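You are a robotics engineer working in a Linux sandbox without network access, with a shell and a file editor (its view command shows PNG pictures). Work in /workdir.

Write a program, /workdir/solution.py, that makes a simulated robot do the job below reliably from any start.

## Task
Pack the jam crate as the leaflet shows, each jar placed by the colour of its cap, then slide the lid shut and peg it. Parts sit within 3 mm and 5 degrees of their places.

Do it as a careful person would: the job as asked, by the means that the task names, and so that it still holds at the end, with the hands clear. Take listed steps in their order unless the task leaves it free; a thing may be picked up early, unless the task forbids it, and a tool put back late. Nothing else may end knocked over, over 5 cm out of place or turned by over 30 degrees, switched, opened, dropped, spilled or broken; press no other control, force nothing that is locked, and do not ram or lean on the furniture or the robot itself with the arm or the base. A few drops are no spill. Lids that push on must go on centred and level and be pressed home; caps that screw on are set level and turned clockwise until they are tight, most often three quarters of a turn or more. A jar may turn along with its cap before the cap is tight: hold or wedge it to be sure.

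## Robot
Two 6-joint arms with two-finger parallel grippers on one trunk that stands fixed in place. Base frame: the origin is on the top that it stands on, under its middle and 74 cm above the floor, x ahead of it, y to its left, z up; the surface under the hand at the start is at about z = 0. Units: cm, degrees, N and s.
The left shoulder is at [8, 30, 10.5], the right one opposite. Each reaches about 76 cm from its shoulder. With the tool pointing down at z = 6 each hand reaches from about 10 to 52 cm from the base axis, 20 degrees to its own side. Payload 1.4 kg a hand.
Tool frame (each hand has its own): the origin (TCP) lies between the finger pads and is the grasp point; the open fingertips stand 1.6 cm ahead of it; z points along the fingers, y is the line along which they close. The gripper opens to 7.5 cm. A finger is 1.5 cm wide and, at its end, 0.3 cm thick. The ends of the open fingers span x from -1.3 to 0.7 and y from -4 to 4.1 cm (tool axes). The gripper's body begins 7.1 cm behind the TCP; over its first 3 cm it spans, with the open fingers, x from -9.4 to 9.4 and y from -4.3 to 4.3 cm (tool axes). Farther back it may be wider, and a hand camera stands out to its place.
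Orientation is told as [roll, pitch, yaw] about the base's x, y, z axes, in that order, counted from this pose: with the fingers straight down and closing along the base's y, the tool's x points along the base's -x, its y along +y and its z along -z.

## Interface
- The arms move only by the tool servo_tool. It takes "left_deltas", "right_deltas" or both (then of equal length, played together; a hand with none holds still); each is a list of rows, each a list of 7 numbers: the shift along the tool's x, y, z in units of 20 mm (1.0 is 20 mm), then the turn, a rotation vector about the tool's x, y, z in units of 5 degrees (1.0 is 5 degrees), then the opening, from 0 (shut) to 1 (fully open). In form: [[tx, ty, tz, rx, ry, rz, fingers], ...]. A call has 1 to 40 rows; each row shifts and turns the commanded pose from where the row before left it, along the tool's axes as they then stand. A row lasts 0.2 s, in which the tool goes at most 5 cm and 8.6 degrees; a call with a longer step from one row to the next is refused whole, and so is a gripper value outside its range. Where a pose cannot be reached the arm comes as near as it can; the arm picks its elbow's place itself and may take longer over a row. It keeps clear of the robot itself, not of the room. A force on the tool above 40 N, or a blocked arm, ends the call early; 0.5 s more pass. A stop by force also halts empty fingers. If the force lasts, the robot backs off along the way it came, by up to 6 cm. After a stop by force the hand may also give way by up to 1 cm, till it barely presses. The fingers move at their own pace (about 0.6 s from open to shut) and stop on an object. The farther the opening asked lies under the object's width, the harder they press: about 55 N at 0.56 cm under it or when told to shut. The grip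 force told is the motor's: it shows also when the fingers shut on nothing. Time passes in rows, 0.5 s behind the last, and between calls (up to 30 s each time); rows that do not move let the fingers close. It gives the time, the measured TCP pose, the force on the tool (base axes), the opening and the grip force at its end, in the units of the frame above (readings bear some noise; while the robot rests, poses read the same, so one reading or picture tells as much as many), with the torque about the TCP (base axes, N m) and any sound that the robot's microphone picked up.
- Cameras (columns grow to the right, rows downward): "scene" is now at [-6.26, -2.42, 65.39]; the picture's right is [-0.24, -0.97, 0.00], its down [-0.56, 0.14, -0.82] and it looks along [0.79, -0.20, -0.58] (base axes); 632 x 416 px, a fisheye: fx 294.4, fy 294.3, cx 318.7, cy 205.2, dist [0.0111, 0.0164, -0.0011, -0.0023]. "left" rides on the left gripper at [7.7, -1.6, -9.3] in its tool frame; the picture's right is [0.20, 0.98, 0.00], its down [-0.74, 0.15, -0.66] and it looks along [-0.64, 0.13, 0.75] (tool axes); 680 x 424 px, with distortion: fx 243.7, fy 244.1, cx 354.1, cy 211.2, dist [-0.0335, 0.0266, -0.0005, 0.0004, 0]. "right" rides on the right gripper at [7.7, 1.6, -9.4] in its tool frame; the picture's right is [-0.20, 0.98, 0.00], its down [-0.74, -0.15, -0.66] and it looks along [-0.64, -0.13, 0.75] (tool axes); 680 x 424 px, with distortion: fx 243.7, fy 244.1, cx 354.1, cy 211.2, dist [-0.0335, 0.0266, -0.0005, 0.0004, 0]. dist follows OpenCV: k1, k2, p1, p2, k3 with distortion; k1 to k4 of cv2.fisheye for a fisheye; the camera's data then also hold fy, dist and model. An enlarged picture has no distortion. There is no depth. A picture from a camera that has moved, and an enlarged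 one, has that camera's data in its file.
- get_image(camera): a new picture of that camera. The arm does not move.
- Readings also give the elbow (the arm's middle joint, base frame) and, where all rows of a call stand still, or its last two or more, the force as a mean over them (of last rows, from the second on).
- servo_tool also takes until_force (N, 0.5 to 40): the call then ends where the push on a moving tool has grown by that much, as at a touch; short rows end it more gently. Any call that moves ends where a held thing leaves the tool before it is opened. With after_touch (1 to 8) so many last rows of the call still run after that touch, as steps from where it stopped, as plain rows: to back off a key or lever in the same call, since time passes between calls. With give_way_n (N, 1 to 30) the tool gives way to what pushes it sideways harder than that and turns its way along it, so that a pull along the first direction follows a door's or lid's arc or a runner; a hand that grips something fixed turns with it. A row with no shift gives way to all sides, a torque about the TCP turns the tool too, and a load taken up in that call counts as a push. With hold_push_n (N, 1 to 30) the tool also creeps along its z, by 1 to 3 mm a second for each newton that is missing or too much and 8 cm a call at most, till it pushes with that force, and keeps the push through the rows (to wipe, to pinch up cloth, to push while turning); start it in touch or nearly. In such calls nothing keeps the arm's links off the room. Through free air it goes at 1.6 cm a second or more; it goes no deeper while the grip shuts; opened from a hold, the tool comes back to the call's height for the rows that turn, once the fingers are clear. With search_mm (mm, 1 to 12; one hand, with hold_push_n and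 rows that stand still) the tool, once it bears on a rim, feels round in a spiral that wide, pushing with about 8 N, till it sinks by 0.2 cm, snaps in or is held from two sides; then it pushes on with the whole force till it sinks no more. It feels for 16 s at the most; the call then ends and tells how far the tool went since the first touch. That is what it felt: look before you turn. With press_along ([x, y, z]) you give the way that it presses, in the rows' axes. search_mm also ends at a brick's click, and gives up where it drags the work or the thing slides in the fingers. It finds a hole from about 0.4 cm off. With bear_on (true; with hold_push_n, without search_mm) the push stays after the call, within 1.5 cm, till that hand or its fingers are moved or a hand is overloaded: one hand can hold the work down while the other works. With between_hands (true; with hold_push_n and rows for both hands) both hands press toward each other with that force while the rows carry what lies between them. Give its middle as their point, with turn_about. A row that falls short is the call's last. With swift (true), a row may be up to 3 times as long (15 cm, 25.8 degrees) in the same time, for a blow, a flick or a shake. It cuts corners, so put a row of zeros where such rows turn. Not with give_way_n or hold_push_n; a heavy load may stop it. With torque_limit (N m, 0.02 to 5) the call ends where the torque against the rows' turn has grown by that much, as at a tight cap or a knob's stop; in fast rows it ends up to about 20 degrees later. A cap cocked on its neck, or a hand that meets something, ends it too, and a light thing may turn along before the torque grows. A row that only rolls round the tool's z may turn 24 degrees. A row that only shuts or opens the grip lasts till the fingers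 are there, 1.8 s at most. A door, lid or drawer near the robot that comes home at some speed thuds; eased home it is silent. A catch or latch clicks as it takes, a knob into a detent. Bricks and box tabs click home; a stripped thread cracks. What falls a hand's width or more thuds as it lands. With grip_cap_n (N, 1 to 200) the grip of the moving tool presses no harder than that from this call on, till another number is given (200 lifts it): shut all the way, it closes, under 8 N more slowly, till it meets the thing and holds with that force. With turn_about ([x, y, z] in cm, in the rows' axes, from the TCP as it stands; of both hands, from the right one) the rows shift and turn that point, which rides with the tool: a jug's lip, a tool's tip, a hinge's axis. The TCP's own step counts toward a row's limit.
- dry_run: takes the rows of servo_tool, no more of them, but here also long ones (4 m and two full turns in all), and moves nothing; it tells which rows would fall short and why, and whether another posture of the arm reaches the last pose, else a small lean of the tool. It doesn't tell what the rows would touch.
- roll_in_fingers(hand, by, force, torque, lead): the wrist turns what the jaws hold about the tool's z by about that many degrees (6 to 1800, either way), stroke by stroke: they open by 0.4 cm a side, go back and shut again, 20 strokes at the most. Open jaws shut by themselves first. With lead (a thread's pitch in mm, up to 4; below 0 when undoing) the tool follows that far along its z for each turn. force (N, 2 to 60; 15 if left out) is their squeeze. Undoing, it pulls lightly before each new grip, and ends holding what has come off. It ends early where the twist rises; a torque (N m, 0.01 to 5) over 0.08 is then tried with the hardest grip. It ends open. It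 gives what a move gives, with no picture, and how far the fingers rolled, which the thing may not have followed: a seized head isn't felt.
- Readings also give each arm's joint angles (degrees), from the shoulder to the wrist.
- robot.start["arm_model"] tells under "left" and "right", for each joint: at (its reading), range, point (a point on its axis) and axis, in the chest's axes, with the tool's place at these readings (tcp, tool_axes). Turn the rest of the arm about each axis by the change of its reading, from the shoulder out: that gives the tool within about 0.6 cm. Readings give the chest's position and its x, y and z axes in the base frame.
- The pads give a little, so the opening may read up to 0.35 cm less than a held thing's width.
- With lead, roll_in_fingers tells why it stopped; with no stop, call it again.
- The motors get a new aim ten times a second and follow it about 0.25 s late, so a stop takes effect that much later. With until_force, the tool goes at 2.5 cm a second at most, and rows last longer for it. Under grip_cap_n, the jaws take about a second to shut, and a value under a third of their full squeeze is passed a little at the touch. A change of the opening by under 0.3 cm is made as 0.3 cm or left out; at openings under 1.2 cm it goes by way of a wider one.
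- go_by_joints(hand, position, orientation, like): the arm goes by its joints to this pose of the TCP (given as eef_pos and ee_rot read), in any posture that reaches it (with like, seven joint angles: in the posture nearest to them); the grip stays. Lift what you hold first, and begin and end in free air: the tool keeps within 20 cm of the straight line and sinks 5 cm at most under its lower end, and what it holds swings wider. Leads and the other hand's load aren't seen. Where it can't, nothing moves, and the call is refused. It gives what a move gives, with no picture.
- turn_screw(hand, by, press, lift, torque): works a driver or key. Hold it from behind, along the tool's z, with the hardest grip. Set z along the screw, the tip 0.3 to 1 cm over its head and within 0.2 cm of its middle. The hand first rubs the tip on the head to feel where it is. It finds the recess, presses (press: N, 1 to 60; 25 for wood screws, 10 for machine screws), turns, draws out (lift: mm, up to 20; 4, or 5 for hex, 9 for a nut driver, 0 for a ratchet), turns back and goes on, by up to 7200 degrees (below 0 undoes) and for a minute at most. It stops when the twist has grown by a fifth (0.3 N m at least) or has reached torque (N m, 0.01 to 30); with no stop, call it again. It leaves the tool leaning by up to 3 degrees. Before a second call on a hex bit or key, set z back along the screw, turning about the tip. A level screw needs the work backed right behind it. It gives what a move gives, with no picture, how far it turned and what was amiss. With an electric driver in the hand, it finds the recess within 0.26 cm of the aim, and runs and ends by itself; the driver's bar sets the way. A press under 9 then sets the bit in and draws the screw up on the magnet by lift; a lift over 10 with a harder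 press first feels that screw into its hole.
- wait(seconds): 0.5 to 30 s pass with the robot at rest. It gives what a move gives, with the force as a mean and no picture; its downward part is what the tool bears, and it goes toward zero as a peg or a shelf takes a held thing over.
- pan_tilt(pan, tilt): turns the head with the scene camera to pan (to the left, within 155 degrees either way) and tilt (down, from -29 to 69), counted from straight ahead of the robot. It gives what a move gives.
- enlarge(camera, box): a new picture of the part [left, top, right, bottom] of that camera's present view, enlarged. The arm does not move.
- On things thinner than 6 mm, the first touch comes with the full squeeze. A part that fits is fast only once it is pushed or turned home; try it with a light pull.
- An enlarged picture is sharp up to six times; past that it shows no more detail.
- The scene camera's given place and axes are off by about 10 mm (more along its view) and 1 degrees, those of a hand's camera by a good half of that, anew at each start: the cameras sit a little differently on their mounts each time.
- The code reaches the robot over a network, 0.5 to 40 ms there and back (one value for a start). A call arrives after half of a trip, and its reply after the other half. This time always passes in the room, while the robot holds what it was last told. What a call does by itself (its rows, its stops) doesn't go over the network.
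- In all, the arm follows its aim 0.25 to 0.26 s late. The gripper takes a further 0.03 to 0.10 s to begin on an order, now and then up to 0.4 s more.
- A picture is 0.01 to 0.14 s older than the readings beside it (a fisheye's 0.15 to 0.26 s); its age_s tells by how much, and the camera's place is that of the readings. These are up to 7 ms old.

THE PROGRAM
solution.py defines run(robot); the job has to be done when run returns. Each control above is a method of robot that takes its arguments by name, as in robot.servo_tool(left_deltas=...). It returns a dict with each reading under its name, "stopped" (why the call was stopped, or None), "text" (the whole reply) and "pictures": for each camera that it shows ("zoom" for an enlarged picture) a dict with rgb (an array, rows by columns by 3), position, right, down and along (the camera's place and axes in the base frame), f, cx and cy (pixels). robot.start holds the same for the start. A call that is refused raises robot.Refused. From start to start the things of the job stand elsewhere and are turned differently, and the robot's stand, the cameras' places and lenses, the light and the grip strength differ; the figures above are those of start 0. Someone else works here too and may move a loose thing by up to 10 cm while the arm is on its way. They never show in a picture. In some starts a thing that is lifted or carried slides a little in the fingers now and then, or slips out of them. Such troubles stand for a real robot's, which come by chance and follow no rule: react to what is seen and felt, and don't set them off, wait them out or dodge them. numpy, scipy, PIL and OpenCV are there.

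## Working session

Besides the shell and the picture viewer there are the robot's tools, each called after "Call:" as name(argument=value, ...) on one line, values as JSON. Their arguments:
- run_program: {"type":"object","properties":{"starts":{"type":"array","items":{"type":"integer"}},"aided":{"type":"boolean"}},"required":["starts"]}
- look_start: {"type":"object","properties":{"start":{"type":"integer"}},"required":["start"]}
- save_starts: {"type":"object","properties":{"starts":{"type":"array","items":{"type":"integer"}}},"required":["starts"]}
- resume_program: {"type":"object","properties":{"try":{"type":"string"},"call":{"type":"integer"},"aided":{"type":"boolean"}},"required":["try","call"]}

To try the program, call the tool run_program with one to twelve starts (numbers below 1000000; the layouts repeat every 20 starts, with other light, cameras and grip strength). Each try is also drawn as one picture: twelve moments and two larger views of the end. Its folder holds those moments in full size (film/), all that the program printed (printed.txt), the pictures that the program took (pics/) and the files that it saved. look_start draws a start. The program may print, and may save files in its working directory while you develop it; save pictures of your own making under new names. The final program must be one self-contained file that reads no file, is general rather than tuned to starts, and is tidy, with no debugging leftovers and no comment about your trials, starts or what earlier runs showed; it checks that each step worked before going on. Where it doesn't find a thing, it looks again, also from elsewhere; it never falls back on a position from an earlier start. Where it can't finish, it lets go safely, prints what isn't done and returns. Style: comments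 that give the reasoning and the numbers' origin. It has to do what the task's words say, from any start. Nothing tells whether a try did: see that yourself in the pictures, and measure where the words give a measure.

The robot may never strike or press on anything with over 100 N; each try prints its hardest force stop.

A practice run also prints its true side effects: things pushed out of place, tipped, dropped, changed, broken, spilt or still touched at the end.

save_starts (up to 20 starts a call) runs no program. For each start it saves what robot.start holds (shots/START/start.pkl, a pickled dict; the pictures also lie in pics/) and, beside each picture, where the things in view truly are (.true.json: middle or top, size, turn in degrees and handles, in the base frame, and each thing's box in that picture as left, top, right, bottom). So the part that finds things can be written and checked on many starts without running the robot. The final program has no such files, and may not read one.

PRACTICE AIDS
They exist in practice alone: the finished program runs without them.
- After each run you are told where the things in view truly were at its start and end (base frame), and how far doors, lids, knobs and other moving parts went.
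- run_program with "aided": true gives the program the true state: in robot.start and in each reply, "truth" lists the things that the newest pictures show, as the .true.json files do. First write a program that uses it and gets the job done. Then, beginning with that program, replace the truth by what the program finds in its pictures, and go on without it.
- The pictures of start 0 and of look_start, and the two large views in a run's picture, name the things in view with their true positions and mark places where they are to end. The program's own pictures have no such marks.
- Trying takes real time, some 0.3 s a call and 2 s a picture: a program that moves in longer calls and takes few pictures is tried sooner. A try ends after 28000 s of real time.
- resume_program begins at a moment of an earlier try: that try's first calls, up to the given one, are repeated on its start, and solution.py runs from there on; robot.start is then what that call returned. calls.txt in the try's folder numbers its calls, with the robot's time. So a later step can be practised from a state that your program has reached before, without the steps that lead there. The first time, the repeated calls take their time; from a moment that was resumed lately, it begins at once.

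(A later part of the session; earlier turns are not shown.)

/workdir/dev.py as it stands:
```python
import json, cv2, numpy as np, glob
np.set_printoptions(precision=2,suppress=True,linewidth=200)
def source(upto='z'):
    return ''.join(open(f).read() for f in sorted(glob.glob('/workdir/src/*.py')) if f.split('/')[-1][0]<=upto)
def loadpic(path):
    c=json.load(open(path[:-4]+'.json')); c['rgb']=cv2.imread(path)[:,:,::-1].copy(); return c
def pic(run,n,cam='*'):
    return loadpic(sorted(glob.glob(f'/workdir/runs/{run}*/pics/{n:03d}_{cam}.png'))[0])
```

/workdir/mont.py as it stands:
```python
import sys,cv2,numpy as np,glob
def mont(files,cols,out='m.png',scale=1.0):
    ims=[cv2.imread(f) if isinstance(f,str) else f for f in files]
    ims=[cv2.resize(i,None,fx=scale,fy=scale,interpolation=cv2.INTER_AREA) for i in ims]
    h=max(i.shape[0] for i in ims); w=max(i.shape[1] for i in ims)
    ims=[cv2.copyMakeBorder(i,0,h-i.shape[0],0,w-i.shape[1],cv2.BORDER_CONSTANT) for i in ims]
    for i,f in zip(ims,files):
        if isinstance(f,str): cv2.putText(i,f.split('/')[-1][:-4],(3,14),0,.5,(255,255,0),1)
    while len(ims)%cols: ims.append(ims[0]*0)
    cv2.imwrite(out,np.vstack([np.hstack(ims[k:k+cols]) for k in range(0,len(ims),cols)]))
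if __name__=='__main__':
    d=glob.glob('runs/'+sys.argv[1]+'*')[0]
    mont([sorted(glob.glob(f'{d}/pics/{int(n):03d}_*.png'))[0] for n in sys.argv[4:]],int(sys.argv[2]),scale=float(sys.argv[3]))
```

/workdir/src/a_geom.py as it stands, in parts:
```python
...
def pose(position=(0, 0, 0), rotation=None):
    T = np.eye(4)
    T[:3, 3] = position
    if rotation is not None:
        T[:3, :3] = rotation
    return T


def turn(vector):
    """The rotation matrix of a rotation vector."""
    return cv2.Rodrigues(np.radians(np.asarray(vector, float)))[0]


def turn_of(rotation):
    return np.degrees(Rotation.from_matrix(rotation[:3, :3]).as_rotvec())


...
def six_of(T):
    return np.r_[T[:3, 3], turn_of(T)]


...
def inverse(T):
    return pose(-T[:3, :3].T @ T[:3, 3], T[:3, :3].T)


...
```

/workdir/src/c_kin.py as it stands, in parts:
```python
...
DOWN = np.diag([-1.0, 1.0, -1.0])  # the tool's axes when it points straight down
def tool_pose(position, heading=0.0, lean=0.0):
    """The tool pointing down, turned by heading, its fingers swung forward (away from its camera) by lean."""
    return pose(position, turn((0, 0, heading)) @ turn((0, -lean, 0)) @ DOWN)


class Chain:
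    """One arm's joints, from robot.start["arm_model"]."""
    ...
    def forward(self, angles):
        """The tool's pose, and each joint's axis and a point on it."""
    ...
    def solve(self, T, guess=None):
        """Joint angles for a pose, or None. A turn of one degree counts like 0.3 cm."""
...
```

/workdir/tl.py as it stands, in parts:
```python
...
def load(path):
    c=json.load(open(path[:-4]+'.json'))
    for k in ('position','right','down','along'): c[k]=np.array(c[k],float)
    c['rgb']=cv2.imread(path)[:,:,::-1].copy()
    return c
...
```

View /workdir/m.png

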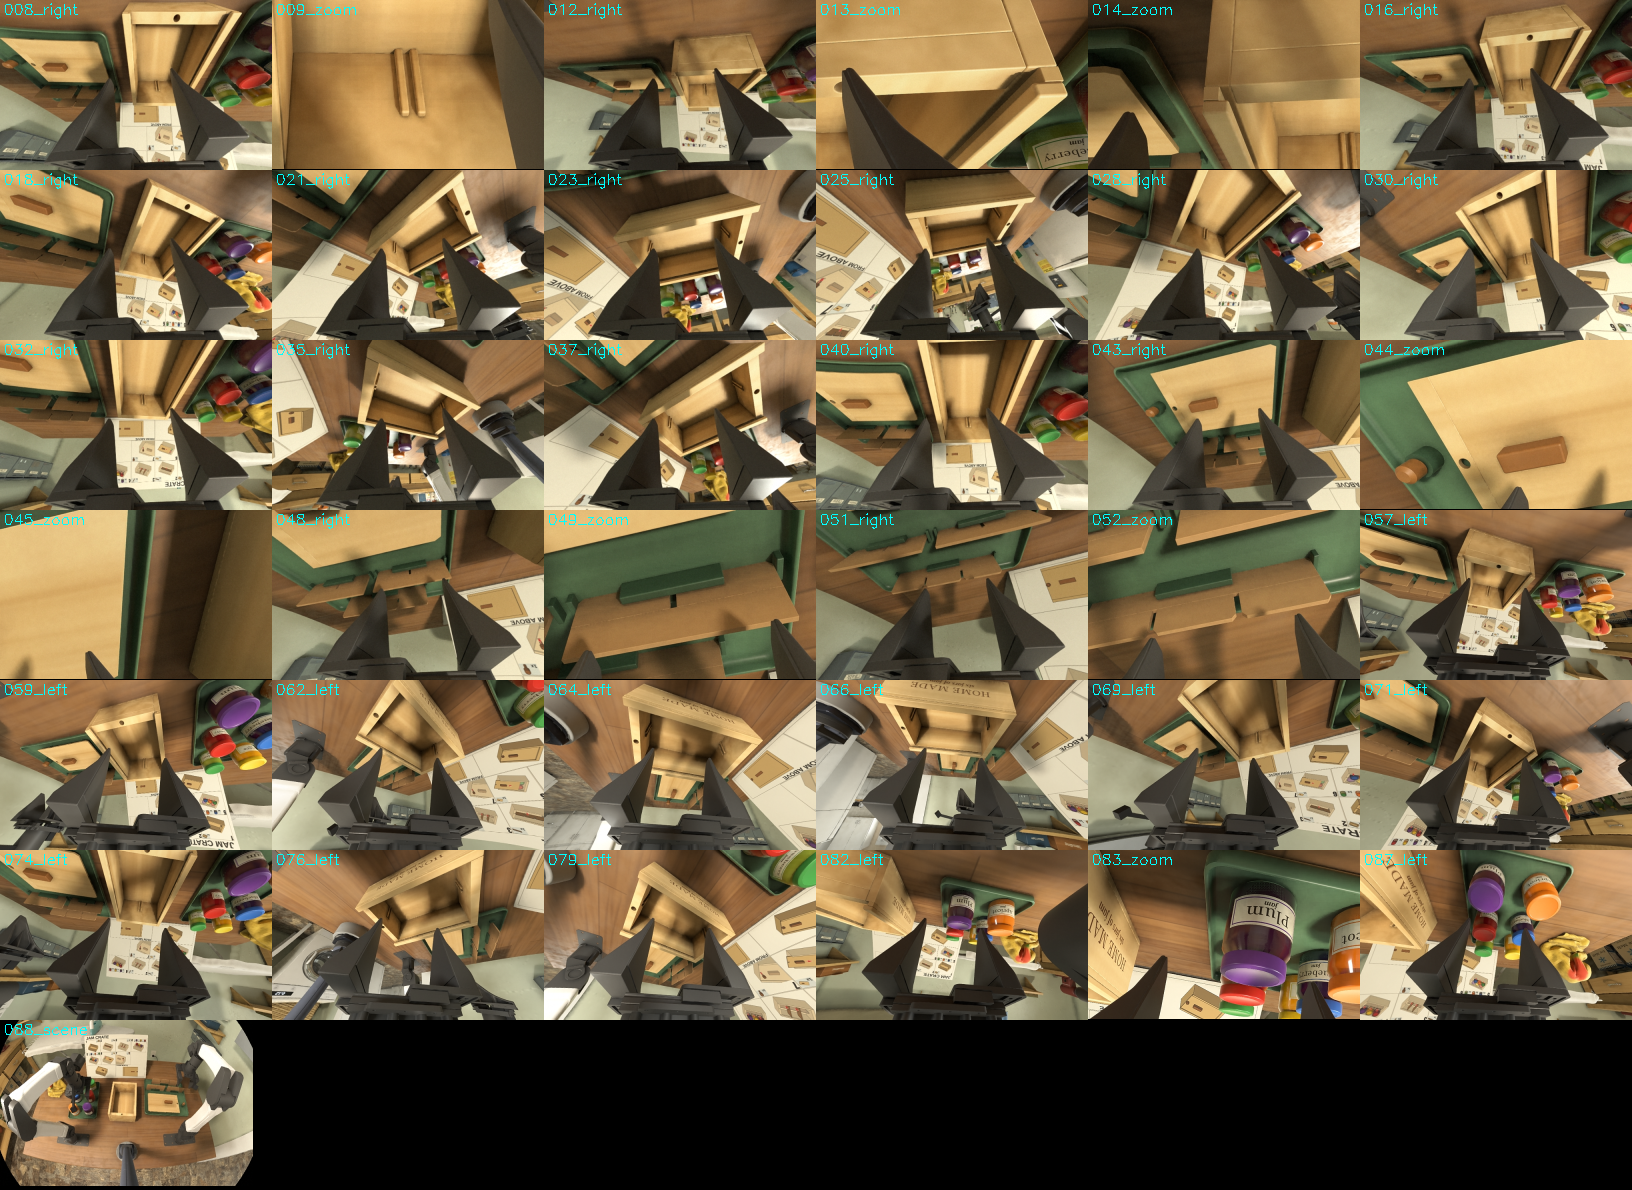

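```bash
cd /workdir && cat > exp_base2.py <<'EOF'
import pickle
np.set_printoptions(precision=2,suppress=True,linewidth=200)
def read_pose(r,side):
    return pose(r[side+'_eef_pos'],Rotation.from_euler('xyz',r[side+'_ee_rot'],degrees=True).as_matrix()@DOWN)
class XArm:
    def __init__(s,robot,side):
        s.robot,s.side=robot,side; s.ch=Chain(robot.start,side); s.r=robot.start; s.aim=read_pose(s.r,side); s.g=1.0
    @property
    def T(s): return read_pose(s.r,s.side)
    @property
    def qr(s): return np.array(s.r[s.side+'_joint angles'],float)[s.ch.real]
    @property
    def q(s): return s.ch.solve(s.T,s.qr)
    def jump(s,T):
        s.r=s.robot.go_by_joints(hand=s.side,position=[float(v) for v in T[:3,3]],orientation=[float(v) for v in Rotation.from_matrix(T[:3,:3]@DOWN).as_euler('xyz',degrees=True)]); s.aim=T
    def play(s,poses,**kw):
        rows=[]
        for T in poses:
            d=six_of(inverse(s.aim)@T); rows.append([*map(float,d[:3]/2),*map(float,d[3:]/5),s.g]); s.aim=T
        s.r=s.robot.servo_tool(**{s.side+'_deltas':rows},**kw); return s.r
    def line(s,T,n):
        rv=turn_of(inverse(s.aim)@T)
        return [pose(s.aim[:3,3]+(T[:3,3]-s.aim[:3,3])*k/n,s.aim[:3,:3]@turn(rv*k/n)) for k in range(1,n+1)]
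    def fk(s,q): return s.ch.forward(q)[0]
EOF
cat > e1.py <<'EOF'
def run(robot):
    a=XArm(robot,'right'); L={}
    T=tool_pose((22,-8,19),60,15)
    a.play(a.line(tool_pose((30,-28,19),0,15),8))
    a.jump(T); print(a.r['text'][:900])
    print(robot.dry_run(right_deltas=[[0,0,0,0,0,0,1]])['text'][:600])
    q0=a.ch.solve(T,a.qr); print('q0',q0,'lag',a.q-q0)
    def rec(k,q): L.setdefault(k,[]).append((q.copy(),a.q,a.qr,np.r_[a.r['right_force'],a.r['right_wrist_torque']],a.r['time']))
    q=q0.copy()
    for d in [.1]*20+[-.1]*35:
        q=q+d; a.play([a.fk(q)]); rec('slow',q)
    for amp,n in ((3,3),(3,6),(2,2),(2,1),(1.5,1),(1.5,3),(1.5,8)):
        for sg in (1,-1):
            for rep in range(2):
                path=[a.fk(q0-sg*amp)]*2+[a.fk(q0-sg*amp*(1-k/n)) for k in range(1,n+1)]
                a.play(path); rec((amp,n,sg),q0)
    for rep in range(3):
        for amp,n in ((1.2,6),(1.2,12),(0.8,8)):
            a.play([a.fk(q0+2*(-1)**rep)]*2)
            a.play([a.fk(q0+amp*(1-k/n)*(-1)**k) for k in range(n+1)]); rec(('dither',amp,n),q0)
    for k in range(3):
        a.r=robot.wait(seconds=3); rec('wait',q0)
    pickle.dump(L,open('L.pkl','wb'))
EOF
cat src/a_geom.py src/c_kin.py exp_base2.py e1.py > solution.py
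```

```text
(no output)
```

Call:
run_program(starts=[3])

```text
start 3: the program crashed; ended at 45 s after 60 calls; force stops 0; side effects: none; picture: runs/007_start3/film.png
truly, at the start (base frame, cm): jam crate middle [27.9, 1.6, 4.5], turned 176.0 degrees; long divider middle [44.2, -26.2, 3.0], turned -94.0 degrees; short divider middle [39.2, -19.0, 3.0], turned -94.0 degrees; short divider middle [38.2, -32.6, 3.0], turned -94.0 degrees; strawberry jam jar middle [31.9, 22.1, 3.8], turned -123.0 degrees; quince jam jar middle [40.3, 31.2, 3.8], turned -109.0 degrees; plum jam jar middle [23.1, 21.7, 3.8], turned -95.0 degrees; gooseberry jam jar middle [40.7, 22.5, 3.8], turned -81.0 degrees; apricot jam jar middle [22.7, 30.5, 3.8], turned -67.0 degrees; blueberry jam jar middle [31.5, 30.9, 3.8], turned -53.0 degrees; sliding lid middle [28.4, -22.8, 3.0], turned -94.0 degrees; lid peg middle [27.0, -35.7, 2.3], turned -94.0 degrees; green tray middle [31.7, 26.5, 0.8], turned -88.0 degrees; green tray middle [33.7, -25.4, 1.1], turned -94.0 degrees; yellow t-shirt middle [43.7, 53.6, 3.4], its own corners (two of the hem, then the upper outer ends) [[43.7, 46.7, 0.2], [43.7, 52.4, 0.1], [53.0, 56.5, 0.1], [35.5, 47.7, 0.5]], the middle of its top edge [44.2, 62.7, 0.2], 21% lying open; jam crate leaflet middle [59.5, 7.2, 13.3], turned -90.0 degrees
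truly, at the end (base frame, cm): jam crate middle [27.9, 1.6, 4.5], turned 176.0 degrees; long divider middle [44.2, -26.2, 3.0], turned -94.0 degrees; short divider middle [39.2, -19.0, 3.0], turned -94.0 degrees; short divider middle [38.2, -32.6, 3.0], turned -94.0 degrees; strawberry jam jar middle [31.9, 22.1, 3.8], turned -123.0 degrees; quince jam jar middle [40.3, 31.2, 3.8], turned -109.0 degrees; plum jam jar middle [23.1, 21.7, 3.8], turned -95.0 degrees; gooseberry jam jar middle [40.7, 22.5, 3.8], turned -81.0 degrees; apricot jam jar middle [22.7, 30.5, 3.8], turned -67.0 degrees; blueberry jam jar middle [31.5, 30.9, 3.8], turned -53.0 degrees; sliding lid middle [28.4, -22.8, 3.0], turned -94.0 degrees; lid peg middle [27.0, -35.7, 2.3], turned -94.0 degrees; green tray middle [31.7, 26.5, 0.8], turned -88.0 degrees; yellow t-shirt middle [43.7, 53.6, 3.4], its own corners (two of the hem, then the upper outer ends) [[43.7, 46.7, 0.2], [43.7, 52.4, 0.1], [53.0, 56.5, 0.1], [35.5, 47.7, 0.5]], the middle of its top edge [44.2, 62.7, 0.2], 21% lying open; green tray middle [33.7, -25.4, 1.1], turned -94.0 degrees; jam crate leaflet middle [59.5, 7.2, 13.3], turned -90.0 degrees
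time: 3.4
left_eef_pos: [39.5, 29.52, 10.79]
left_ee_rot: [-0.4, 1.3, 0.1]
left_force: [-0.4, 1.0, 1.2]
left_wrist_torque: [-0.01, 0.03, 0.0]
left_finger_gap: 7.5
left_finger_force: 0.1
left_joint angles: [0.5, 25.2, 0.0, 77.8, 78.3, 89.6, 0.6]
left_elbow: [19.3, 29.9, 34.39]
right_eef_pos: [21.99, -8.18, 18.9]
right_ee_rot: [-0.2, -14.9, 59.2]
right_force: [-2.4, -3.7, -4.1]
right_wrist_torque: [0.08, 0.0, -0.06]
right_finger_gap: 7.5
right_finger_force: 0.1
right_joint angles: [53.8, -2.8, 0.0, 91.9, 76.0, 88.8, -5.2]
right_elbow: [6.41, -29.41, 36.89]
chest position: [0.01, -0.0, 10.5]
chest axes: [[1.0, 0.0, 0.0], [0.0, 1.0, 0.0], [0.0, 0.0, 1.0]]
head pan, tilt: [17.2, 36.6]
every row is in reach
q0 [53.97 -2.47 91.37 76.19 88.44 -5.82] lag [-0.08 -0.31  0.52 -0.15  0.39  0.7 ]
Traceback (most recent call last):
  File "solution.py", line 157, in run
    a.play(path); rec((amp,n,sg),q0)
    ~~~~~~^^^^^^
  File "solution.py", line 137, in play
    s.r=s.robot.servo_tool(**{s.side+'_deltas':rows},**kw); return s.r
        ~~~~~~~~~~~~~~~~~~^^^^^^^^^^^^^^^^^^^^^^^^^^^^^^^^
Refused: row 1 steps farther than a row can; nothing moved
```

```bash
cd /workdir && python3 - <<'EOF'
s=open('e1.py').read()
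s=s.replace("for amp,n in ((3,3),(3,6),(2,2),(2,1),(1.5,1),(1.5,3),(1.5,8)):","for amp,n in ((3,3),(3,6),(2,2),(2,1),(1.5,1),(1.5,3),(1.5,8)):")
s=s.replace("path=[a.fk(q0-sg*amp)]*2+","path=a.line(a.fk(q0-sg*amp),3)+[a.fk(q0-sg*amp)]+")
s=s.replace("a.play([a.fk(q0+2*(-1)**rep)]*2)","a.play(a.line(a.fk(q0+2*(-1)**rep),3))")
s=s.replace("a.play([a.fk(q0+amp*(1-k/n)*(-1)**k) for k in range(n+1)])","a.play([a.fk(q0)]+[a.fk(q0+amp*(1-k/n)*(-1)**k) for k in range(n+1)])")
s=s.replace("print(a.r['text'][:900])","")
open('e1.py','w').write(s)
EOF
cat src/a_geom.py src/c_kin.py exp_base2.py e1.py > solution.py
```

```text
(no output)
```

Call:
run_program(starts=[3], aided=true)

```text
start 3: the program ran to its end; ended at 145 s after 107 calls; force stops 0; side effects: none; picture: runs/008_start3/film.png
truly, at the start (base frame, cm): jam crate middle [27.9, 1.6, 4.5], turned 176.0 degrees; long divider middle [44.2, -26.2, 3.0], turned -94.0 degrees; short divider middle [39.2, -19.0, 3.0], turned -94.0 degrees; short divider middle [38.2, -32.6, 3.0], turned -94.0 degrees; strawberry jam jar middle [31.9, 22.1, 3.8], turned -123.0 degrees; quince jam jar middle [40.3, 31.2, 3.8], turned -109.0 degrees; plum jam jar middle [23.1, 21.7, 3.8], turned -95.0 degrees; gooseberry jam jar middle [40.7, 22.5, 3.8], turned -81.0 degrees; apricot jam jar middle [22.7, 30.5, 3.8], turned -67.0 degrees; blueberry jam jar middle [31.5, 30.9, 3.8], turned -53.0 degrees; sliding lid middle [28.4, -22.8, 3.0], turned -94.0 degrees; lid peg middle [27.0, -35.7, 2.3], turned -94.0 degrees; green tray middle [31.7, 26.5, 0.8], turned -88.0 degrees; green tray middle [33.7, -25.4, 1.1], turned -94.0 degrees; yellow t-shirt middle [43.7, 53.6, 3.4], its own corners (two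 of the hem, then the upper outer ends) [[43.7, 46.7, 0.2], [43.7, 52.4, 0.1], [53.0, 56.5, 0.1], [35.5, 47.7, 0.5]], the middle of its top edge [44.2, 62.7, 0.2], 21% lying open; jam crate leaflet middle [59.5, 7.2, 13.3], turned -90.0 degrees
truly, at the end (base frame, cm): jam crate middle [27.9, 1.6, 4.5], turned 176.0 degrees; long divider middle [44.2, -26.2, 3.0], turned -94.0 degrees; short divider middle [39.2, -19.0, 3.0], turned -94.0 degrees; short divider middle [38.2, -32.6, 3.0], turned -94.0 degrees; strawberry jam jar middle [31.9, 22.1, 3.8], turned -123.0 degrees; quince jam jar middle [40.3, 31.2, 3.8], turned -109.0 degrees; plum jam jar middle [23.1, 21.7, 3.8], turned -95.0 degrees; gooseberry jam jar middle [40.7, 22.5, 3.8], turned -81.0 degrees; apricot jam jar middle [22.7, 30.5, 3.8], turned -67.0 degrees; blueberry jam jar middle [31.5, 30.9, 3.8], turned -53.0 degrees; sliding lid middle [28.4, -22.8, 3.0], turned -94.0 degrees; lid peg middle [27.0, -35.7, 2.3], turned -94.0 degrees; green tray middle [31.7, 26.5, 0.8], turned -88.0 degrees; yellow t-shirt middle [43.7, 53.6, 3.4], its own corners (two of the hem, then the upper outer ends) [[43.7, 46.7, 0.2], [43.7, 52.4, 0.1], [53.0, 56.5, 0.1], [35.5, 47.7, 0.5]], the middle of its top edge [44.2, 62.7, 0.2], 21% lying open; green tray middle [33.7, -25.4, 1.1], turned -94.0 degrees; jam crate leaflet middle [59.5, 7.2, 13.3], turned -90.0 degrees
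every row is in reach
q0 [53.97 -2.47 91.36 76.19 88.44 -5.82] lag [ 0.04 -0.33  0.49 -0.33  0.71  0.81]
```

```bash
cd /workdir && python3 - <<'EOF'
from dev import *
import pickle
L=pickle.load(open('runs/008_start3/L.pkl','rb'))
q0=L['wait'][0][0]
for i,(q,m,r,f,t) in enumerate(L['slow']):
    if i%1==0: print('%5.1f'%(q-q0)[0],m-q0,f)
for k in L:
    if k!='slow':
        for q,m,r,f,t in L[k]: print(k,m-q0,t)
EOF
```

```text
  0.1 [-0.05 -0.4   0.6  -0.35  0.45  0.25] [-0.1  -0.6   0.1  -0.06 -0.02 -0.06]
  0.2 [-0.03 -0.41  0.61 -0.35  0.46  0.27] [ 1.1   0.2   0.7  -0.07 -0.01 -0.1 ]
  0.3 [-0.02  0.04  0.49  0.23  0.45  0.26] [-0.2  -2.1  -2.    0.02 -0.04 -0.04]
  0.4 [ 0.05 -0.06  0.59  0.12  0.46  0.33] [ 0.8   0.9   2.3  -0.03  0.01 -0.03]
  0.5 [0.4  0.04 0.48 0.33 0.54 0.56] [ 0.   -0.9   0.1   0.   -0.02  0.03]
  0.6 [0.41 0.05 0.56 0.34 0.55 0.57] [ 0.1  -3.7  -2.8   0.04  0.03  0.07]
  0.7 [0.48 0.51 0.59 0.76 0.52 0.52] [-0.6  -2.6  -1.3   0.07  0.01 -0.01]
  0.8 [0.5  0.5  0.6  0.76 0.53 0.54] [ 1.8  -0.2   1.8   0.04  0.01  0.05]
  0.9 [0.5  0.51 0.74 0.81 0.45 0.54] [ 0.8   1.1   1.2  -0.02  0.04  0.04]
  1.0 [0.72 0.52 0.76 0.87 0.66 0.55] [ 1.2  -0.6   0.9   0.05  0.01  0.06]
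  1.1 [0.8  0.51 0.79 0.85 0.68 0.63] [ 0.8  -0.7   1.9   0.    0.01  0.06]
  1.2 [0.9  0.8  0.88 0.96 0.76 0.81] [2.6  1.7  3.5  0.01 0.08 0.02]
  1.3 [0.97 0.83 1.27 1.05 0.82 0.87] [-0.6  -3.1  -1.9   0.08 -0.01  0.03]
  1.4 [1.13 0.88 1.24 1.23 0.85 0.92] [ 0.3  -1.7  -0.6   0.04  0.04  0.02]
  1.5 [1.18 0.76 1.48 1.19 0.91 1.18] [2.2  0.2  3.3  0.02 0.03 0.08]
  1.6 [1.13 0.75 1.63 1.25 0.92 1.12] [ 1.1   2.5   3.3  -0.03  0.07 -0.03]
  1.7 [1.6  0.92 1.63 1.45 1.38 1.28] [ 1.1  -1.3   1.4   0.07  0.07  0.04]
  1.8 [1.59 1.34 1.55 1.63 1.27 1.56] [ 0.   -1.3   0.6   0.06 -0.01  0.03]
  1.9 [1.6  1.41 1.47 1.72 1.38 1.57] [ 0.2  -0.6  -0.2   0.01  0.01  0.05]
  2.0 [1.7  1.72 1.92 2.06 1.46 1.55] [1.9  0.1  2.1  0.   0.05 0.02]
  1.9 [1.74 1.79 1.88 2.13 1.48 1.59] [-2.6  -4.1  -4.3   0.07  0.    0.04]
  1.8 [1.67 1.77 1.87 1.96 1.48 1.72] [-1.3  -2.3  -2.1   0.04  0.01  0.02]
  1.7 [1.66 1.76 1.83 2.01 1.47 1.62] [1.4  0.9  0.1  0.01 0.02 0.01]
  1.6 [1.43 1.71 1.91 1.9  1.35 1.59] [-0.5   2.4  -0.5  -0.11 -0.01 -0.09]
  1.5 [1.5  1.69 1.87 1.84 1.44 1.55] [-0.4   0.9  -1.3   0.    0.04  0.02]
  1.4 [1.51 1.76 1.81 1.83 1.44 1.57] [-1.3  -2.   -4.1   0.    0.03  0.  ]
  1.3 [1.42 1.71 1.81 1.78 1.44 1.58] [-0.3  -1.2  -2.7  -0.02  0.04 -0.05]
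  1.2 [1.35 1.72 1.29 1.6  1.37 1.52] [-0.5   2.4   1.3  -0.08 -0.02 -0.02]
  1.1 [1.29 1.63 1.35 1.42 1.47 1.56] [-0.2   0.8  -0.9  -0.05  0.03 -0.05]
  1.0 [1.3  1.7  1.19 1.51 1.47 1.57] [-0.9  -0.6  -2.5  -0.02 -0.05 -0.02]
  0.9 [1.04 1.28 1.21 1.23 1.15 1.22] [ 2.    3.9   1.9  -0.11  0.   -0.07]
  0.8 [0.97 1.2  1.27 1.14 1.22 1.16] [-1.    0.4  -2.7  -0.04 -0.02 -0.07]
  0.7 [0.95 1.24 0.93 1.24 1.18 1.04] [ 0.3   0.9  -0.6  -0.05  0.03 -0.05]
  0.6 [0.73 0.95 0.94 0.93 1.03 1.03] [-1.4   0.1  -3.2  -0.02 -0.05 -0.11]
  0.5 [0.71 1.   0.9  0.93 1.02 1.01] [-0.9  -0.4  -2.7  -0.06 -0.03 -0.04]
  0.4 [0.47 0.86 0.78 0.61 0.76 0.5 ] [ 0.2   1.4   0.2  -0.07 -0.01 -0.07]
  0.3 [0.31 0.94 0.6  0.7  0.74 0.44] [-1.2  -0.2  -2.9   0.    0.   -0.08]
  0.2 [0.25 0.7  0.63 0.31 0.7  0.49] [-0.9   1.   -0.5  -0.06 -0.04 -0.01]
  0.1 [0.24 0.73 0.57 0.34 0.7  0.49] [ 0.   -0.1  -1.6  -0.05 -0.06  0.02]
  0.0 [0.1  0.65 0.5  0.22 0.36 0.06] [-0.6   0.4  -1.8  -0.02 -0.03 -0.07]
 -0.1 [0.17 0.65 0.21 0.19 0.45 0.13] [-0.2   0.1  -2.   -0.02 -0.02 -0.05]
 -0.2 [-0.14  0.24  0.25 -0.02  0.27  0.05] [-0.1   0.6  -2.   -0.03 -0.04 -0.04]
 -0.3 [-0.11  0.28  0.19  0.01  0.27  0.07] [-0.7   0.3  -1.8  -0.03 -0.02 -0.06]
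 -0.4 [-0.22  0.16  0.23 -0.19 -0.04 -0.22] [ 0.    0.8  -1.9  -0.08 -0.05 -0.02]
 -0.5 [-0.36  0.14 -0.3  -0.14 -0.03 -0.34] [-0.2   1.9   0.   -0.06 -0.04 -0.09]
 -0.6 [-0.28  0.06 -0.43 -0.13  0.07 -0.26] [ 1.1   1.3  -0.4  -0.03 -0.01 -0.03]
 -0.7 [-0.29 -0.32 -0.39 -0.49 -0.1  -0.25] [-2.8  -0.7  -3.9   0.01 -0.03 -0.07]
 -0.8 [-0.44 -0.41 -0.31 -0.57 -0.13 -0.29] [-0.2  -0.6  -2.2  -0.05 -0.05  0.  ]
 -0.9 [-0.66 -0.65 -0.52 -0.88 -0.53 -0.66] [ 1.2   4.4   1.3  -0.03 -0.05 -0.09]
 -1.0 [-0.66 -0.63 -0.52 -0.91 -0.53 -0.67] [-2.1  -0.6  -2.9  -0.02 -0.03 -0.04]
 -1.1 [-0.8  -0.63 -0.97 -0.85 -0.59 -0.69] [ 0.5   2.1   0.4  -0.08 -0.07 -0.02]
 -1.2 [-1.14 -0.65 -0.92 -0.94 -0.93 -1.1 ] [ 0.3   1.2  -1.2  -0.02 -0.04 -0.03]
 -1.3 [-1.11 -0.78 -0.98 -0.96 -0.85 -1.07] [-0.8   0.   -1.8  -0.05 -0.02 -0.03]
 -1.4 [-1.1  -0.9  -1.09 -1.04 -0.78 -1.05] [ 1.1   3.    2.5  -0.07  0.07 -0.06]
 -1.5 [-1.13 -1.01 -1.13 -1.14 -1.19 -1.26] [-0.7  -2.   -4.5  -0.01  0.    0.01]
(3, 3, 1) [-0.27 -0.51 -0.38 -0.48 -0.34 -0.32] 45.6
(3, 3, 1) [-0.11 -0.52 -0.3  -0.35 -0.38 -0.17] 47.5
(3, 3, -1) [0.46 0.38 0.68 0.39 0.51 0.61] 49.4
(3, 3, -1) [0.42 0.75 0.23 0.64 0.89 0.46] 51.4
(3, 6, 1) [ 0.06 -0.31 -0.6  -0.06 -0.31 -0.01] 53.9
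(3, 6, 1) [-0.26 -0.59 -0.33 -0.42 -0.67 -0.4 ] 56.4
(3, 6, -1) [0.4  0.43 0.85 0.16 0.67 0.45] 58.9
(3, 6, -1) [0.29 0.41 0.5  0.44 0.58 0.54] 61.5
(2, 2, 1) [ 0.25 -0.49 -0.32 -0.37 -0.25  0.28] 63.2
(2, 2, 1) [-0.06 -0.79 -0.   -0.47 -0.35 -0.02] 64.9
(2, 2, -1) [0.53 0.78 0.2  0.77 0.72 0.56] 66.6
(2, 2, -1) [0.34 0.57 0.09 0.7  0.54 0.39] 68.4
(2, 1, 1) [-0.05 -0.9   0.04 -0.62 -0.36 -0.  ] 70.0
(2, 1, 1) [-0.24 -0.8  -0.22 -0.65 -0.44 -0.18] 71.5
(2, 1, -1) [0.97 0.57 0.72 0.15 0.78 0.9 ] 73.2
(2, 1, -1) [0.44 0.56 0.88 0.23 0.4  0.48] 74.8
(1.5, 1, 1) [-0.3  -0.87 -0.4  -0.29 -0.49 -0.05] 76.3
(1.5, 1, 1) [ 0.07 -0.64 -0.24 -0.61 -0.18  0.3 ] 77.8
(1.5, 1, -1) [0.28 0.52 0.81 0.15 0.29 0.53] 79.4
(1.5, 1, -1) [0.47 0.51 0.75 0.19 0.56 0.42] 80.9
(1.5, 3, 1) [ 0.06 -0.73  0.09 -0.72 -0.42  0.1 ] 82.8
(1.5, 3, 1) [ 0.14 -0.62 -0.09 -0.68 -0.2   0.17] 84.7
(1.5, 3, -1) [0.37 0.41 0.64 0.21 0.39 0.62] 86.7
(1.5, 3, -1) [0.58 0.56 0.38 0.32 0.47 0.53] 88.6
(1.5, 8, 1) [-0.06 -0.48 -0.29 -0.58 -0.56 -0.02] 91.5
(1.5, 8, 1) [-0.05 -0.34 -0.51 -0.31 -0.41  0.08] 94.5
(1.5, 8, -1) [0.31 0.58 0.47 0.13 0.37 0.56] 97.4
(1.5, 8, -1) [0.37 0.73 0.02 0.41 0.53 0.43] 100.3
('dither', 1.2, 6) [-0.07  0.28 -0.14  0.07 -0.07  0.03] 103.6
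('dither', 1.2, 6) [ 0.1   0.29 -0.42  0.15 -0.2  -0.  ] 115.0
('dither', 1.2, 6) [-0.01 -0.28  0.17 -0.1   0.1   0.09] 126.4
('dither', 1.2, 12) [ 0.19  0.21 -0.45  0.02  0.1   0.09] 108.0
('dither', 1.2, 12) [ 0.05 -0.   -0.01  0.12 -0.1  -0.05] 119.5
('dither', 1.2, 12) [ 0.01 -0.11  0.03 -0.11 -0.09  0.11] 130.8
('dither', 0.8, 8) [ 0.26  0.3  -0.15  0.12  0.25  0.44] 111.7
('dither', 0.8, 8) [ 0.01  0.02 -0.19 -0.01 -0.14 -0.08] 123.1
('dither', 0.8, 8) [ 0.05 -0.15  0.32 -0.07  0.02  0.05] 134.5
wait [ 0.05 -0.15  0.32 -0.07  0.02  0.05] 138.0
wait [ 0.05 -0.14  0.29 -0.05  0.02  0.05] 141.5
wait [ 0.05 -0.14  0.29 -0.05  0.02  0.05] 145.1
```

```bash
cd /workdir
python3 - <<'EOF'
from dev import *
from mont import mont
a=cv2.imread('runs/005_start3/pics/083_zoom.png'); b=cv2.imread('runs/005_start3/pics/087_left.png')[0:212,250:590]; c=cv2.imread('runs/005_start3/pics/009_zoom.png')[60:320,250:460]; d=cv2.imread('runs/005_start3/pics/044_zoom.png')[230:400,50:320]
mont([cv2.resize(a[:,200:],None,fx=1.4,fy=1.4,interpolation=cv2.INTER_CUBIC),cv2.resize(b,None,fx=2,fy=2,interpolation=cv2.INTER_CUBIC),cv2.resize(c,None,fx=2.2,fy=2.2,interpolation=cv2.INTER_CUBIC),cv2.resize(d,None,fx=2.5,fy=2.5,interpolation=cv2.INTER_CUBIC)],2)
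EOF
cat dimfit.py
```

```text
from geo1 import *
def hide(p,zoom=False):
    a=cv2.GaussianBlur(p.rgb,(0,0),1.5).astype(float); m=((a.max(2)-a.min(2))<0.3*a.max(2))&(a.max(2)<110)
    if not zoom: m[:150]=0
    p.hidden=cv2.dilate(cv2.morphologyEx(m.astype(np.uint8),cv2.MORPH_OPEN,np.ones((3,3))),np.ones((9,9)))
def dimfit(groups,model,D,free,reaches=(6,4,3,2,2),pri=None):
    """groups: list of [pictures, T(object in first camera)]"""
    D=dict(D); n=len(free)
    for reach in reaches:
        rows=[];rhs=[];ws=[]
        for g,(pics,T0) in enumerate(groups):
            for p in pics:
                Dp={**D,**getattr(p,'extra',{})}; E,B=model(Dp); S=Shape(E,B)
                dE=[(model({**Dp,k:D[k]+1e-3})[0]-E)/1e-3 for k in free]
                rel=inverse(p.told)@pics[0].told; T=rel@T0; z=max(1,p.focus[0]/400)
                P,Dr,num=S.samples(p,T,5)
                if len(P)==0: continue
                sh=np.linalg.norm(P-E[num,0],axis=1)/np.linalg.norm(E[num,1]-E[num,0],axis=1)
                u,nr=outline(p,T,P,Dr); off,st=crossings(p,u,nr,reach*z)
                like=np.minimum(st/.05,1.5)*np.exp(-.5*(off/(.5*reach*z))**2); b=like.argmax(1); r=np.arange(len(b))
                J=np.zeros((len(P),n+6*len(groups)))
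                for i in range(n): J[:,i]=((p.pixels(carry(T,P+1e-3*(dE[i][num,0]*(1-sh[:,None])+dE[i][num,1]*sh[:,None])))-u)*nr).sum(1)/1e-3
                for i in range(6): J[:,n+6*g+i]=((p.pixels(carry(rel@nudge(1e-3*np.eye(6)[i])@T0,P))-u)*nr).sum(1)/1e-3
                rows.append(J/z**.5); rhs.append(off[r,b]/z**.5); ws.append(np.minimum(like[r,b],1))
        J=np.vstack(rows); y=np.concatenate(rhs); w=np.concatenate(ws); x=np.zeros(J.shape[1]); ww=w
        pw=np.ones(len(x)); px=np.zeros(len(x))
        if pri:
            for g,G in enumerate(groups): pw[n+6*g:n+6*g+6]=pri[1]; px[n+6*g:n+6*g+6]=six_of(G[1]@inverse(pri[0][g]))
        for k in range(6):
            H=J.T@(J*ww[:,None])+np.diag(pw); x=np.linalg.solve(H,J.T@(ww*y)-pw*px); res=y-J@x; ww=w/(1+(res/max(.5,reach/4))**2)**2
        for i,k in enumerate(free): D[k]+=x[i]
        for g,G in enumerate(groups): G[1]=nudge(x[n+6*g:n+6*g+6])@G[1]
    sd=np.sqrt(np.diag(np.linalg.inv(H)))
    print({k:(round(float(D[k]),3),round(float(sd[i]),3)) for i,k in enumerate(free)},'rms',np.sqrt((ww*res**2).sum()/ww.sum()))
    return D
if __name__=='__main__':
    C=flat(27.9,1.6,0,176); D.update(xa=-9.3,xb=9.0,ze=7.9,zf=.6,zl=8.4); groups=[]
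    E,B=crate(D)
    for ns in ((12,13,14),(22,23,24)):
        ps=[Picture(pic('004',n)) for n in ns]
        for i,p in enumerate(ps): hide(p,i>0)
        place=lambda x: inverse(ps[0].told@nudge(x))@C
        x,cov,sup=search(Sight(ps[0],Shape(E,B),place),np.diag([1.5]*3+[3.]*3)**2); groups.append([ps,place(x)]); print(x,sup)
    D=dimfit(groups,crate,D,'H wi xa xb ze zf zl W'.split(),(8,6,4,3,2,2,2))
    E,B=crate(D)
    mont([draw(p,inverse(p.told)@ps[0].told@T,E,B) for ps,T in groups for p in ps[1:]],2)
    for ps,T in groups: print(six_of(inverse(ps[0].told)@C@inverse(T)))
    import pickle; pickle.dump([T for ps,T in groups],open('g.pkl','wb'))
```

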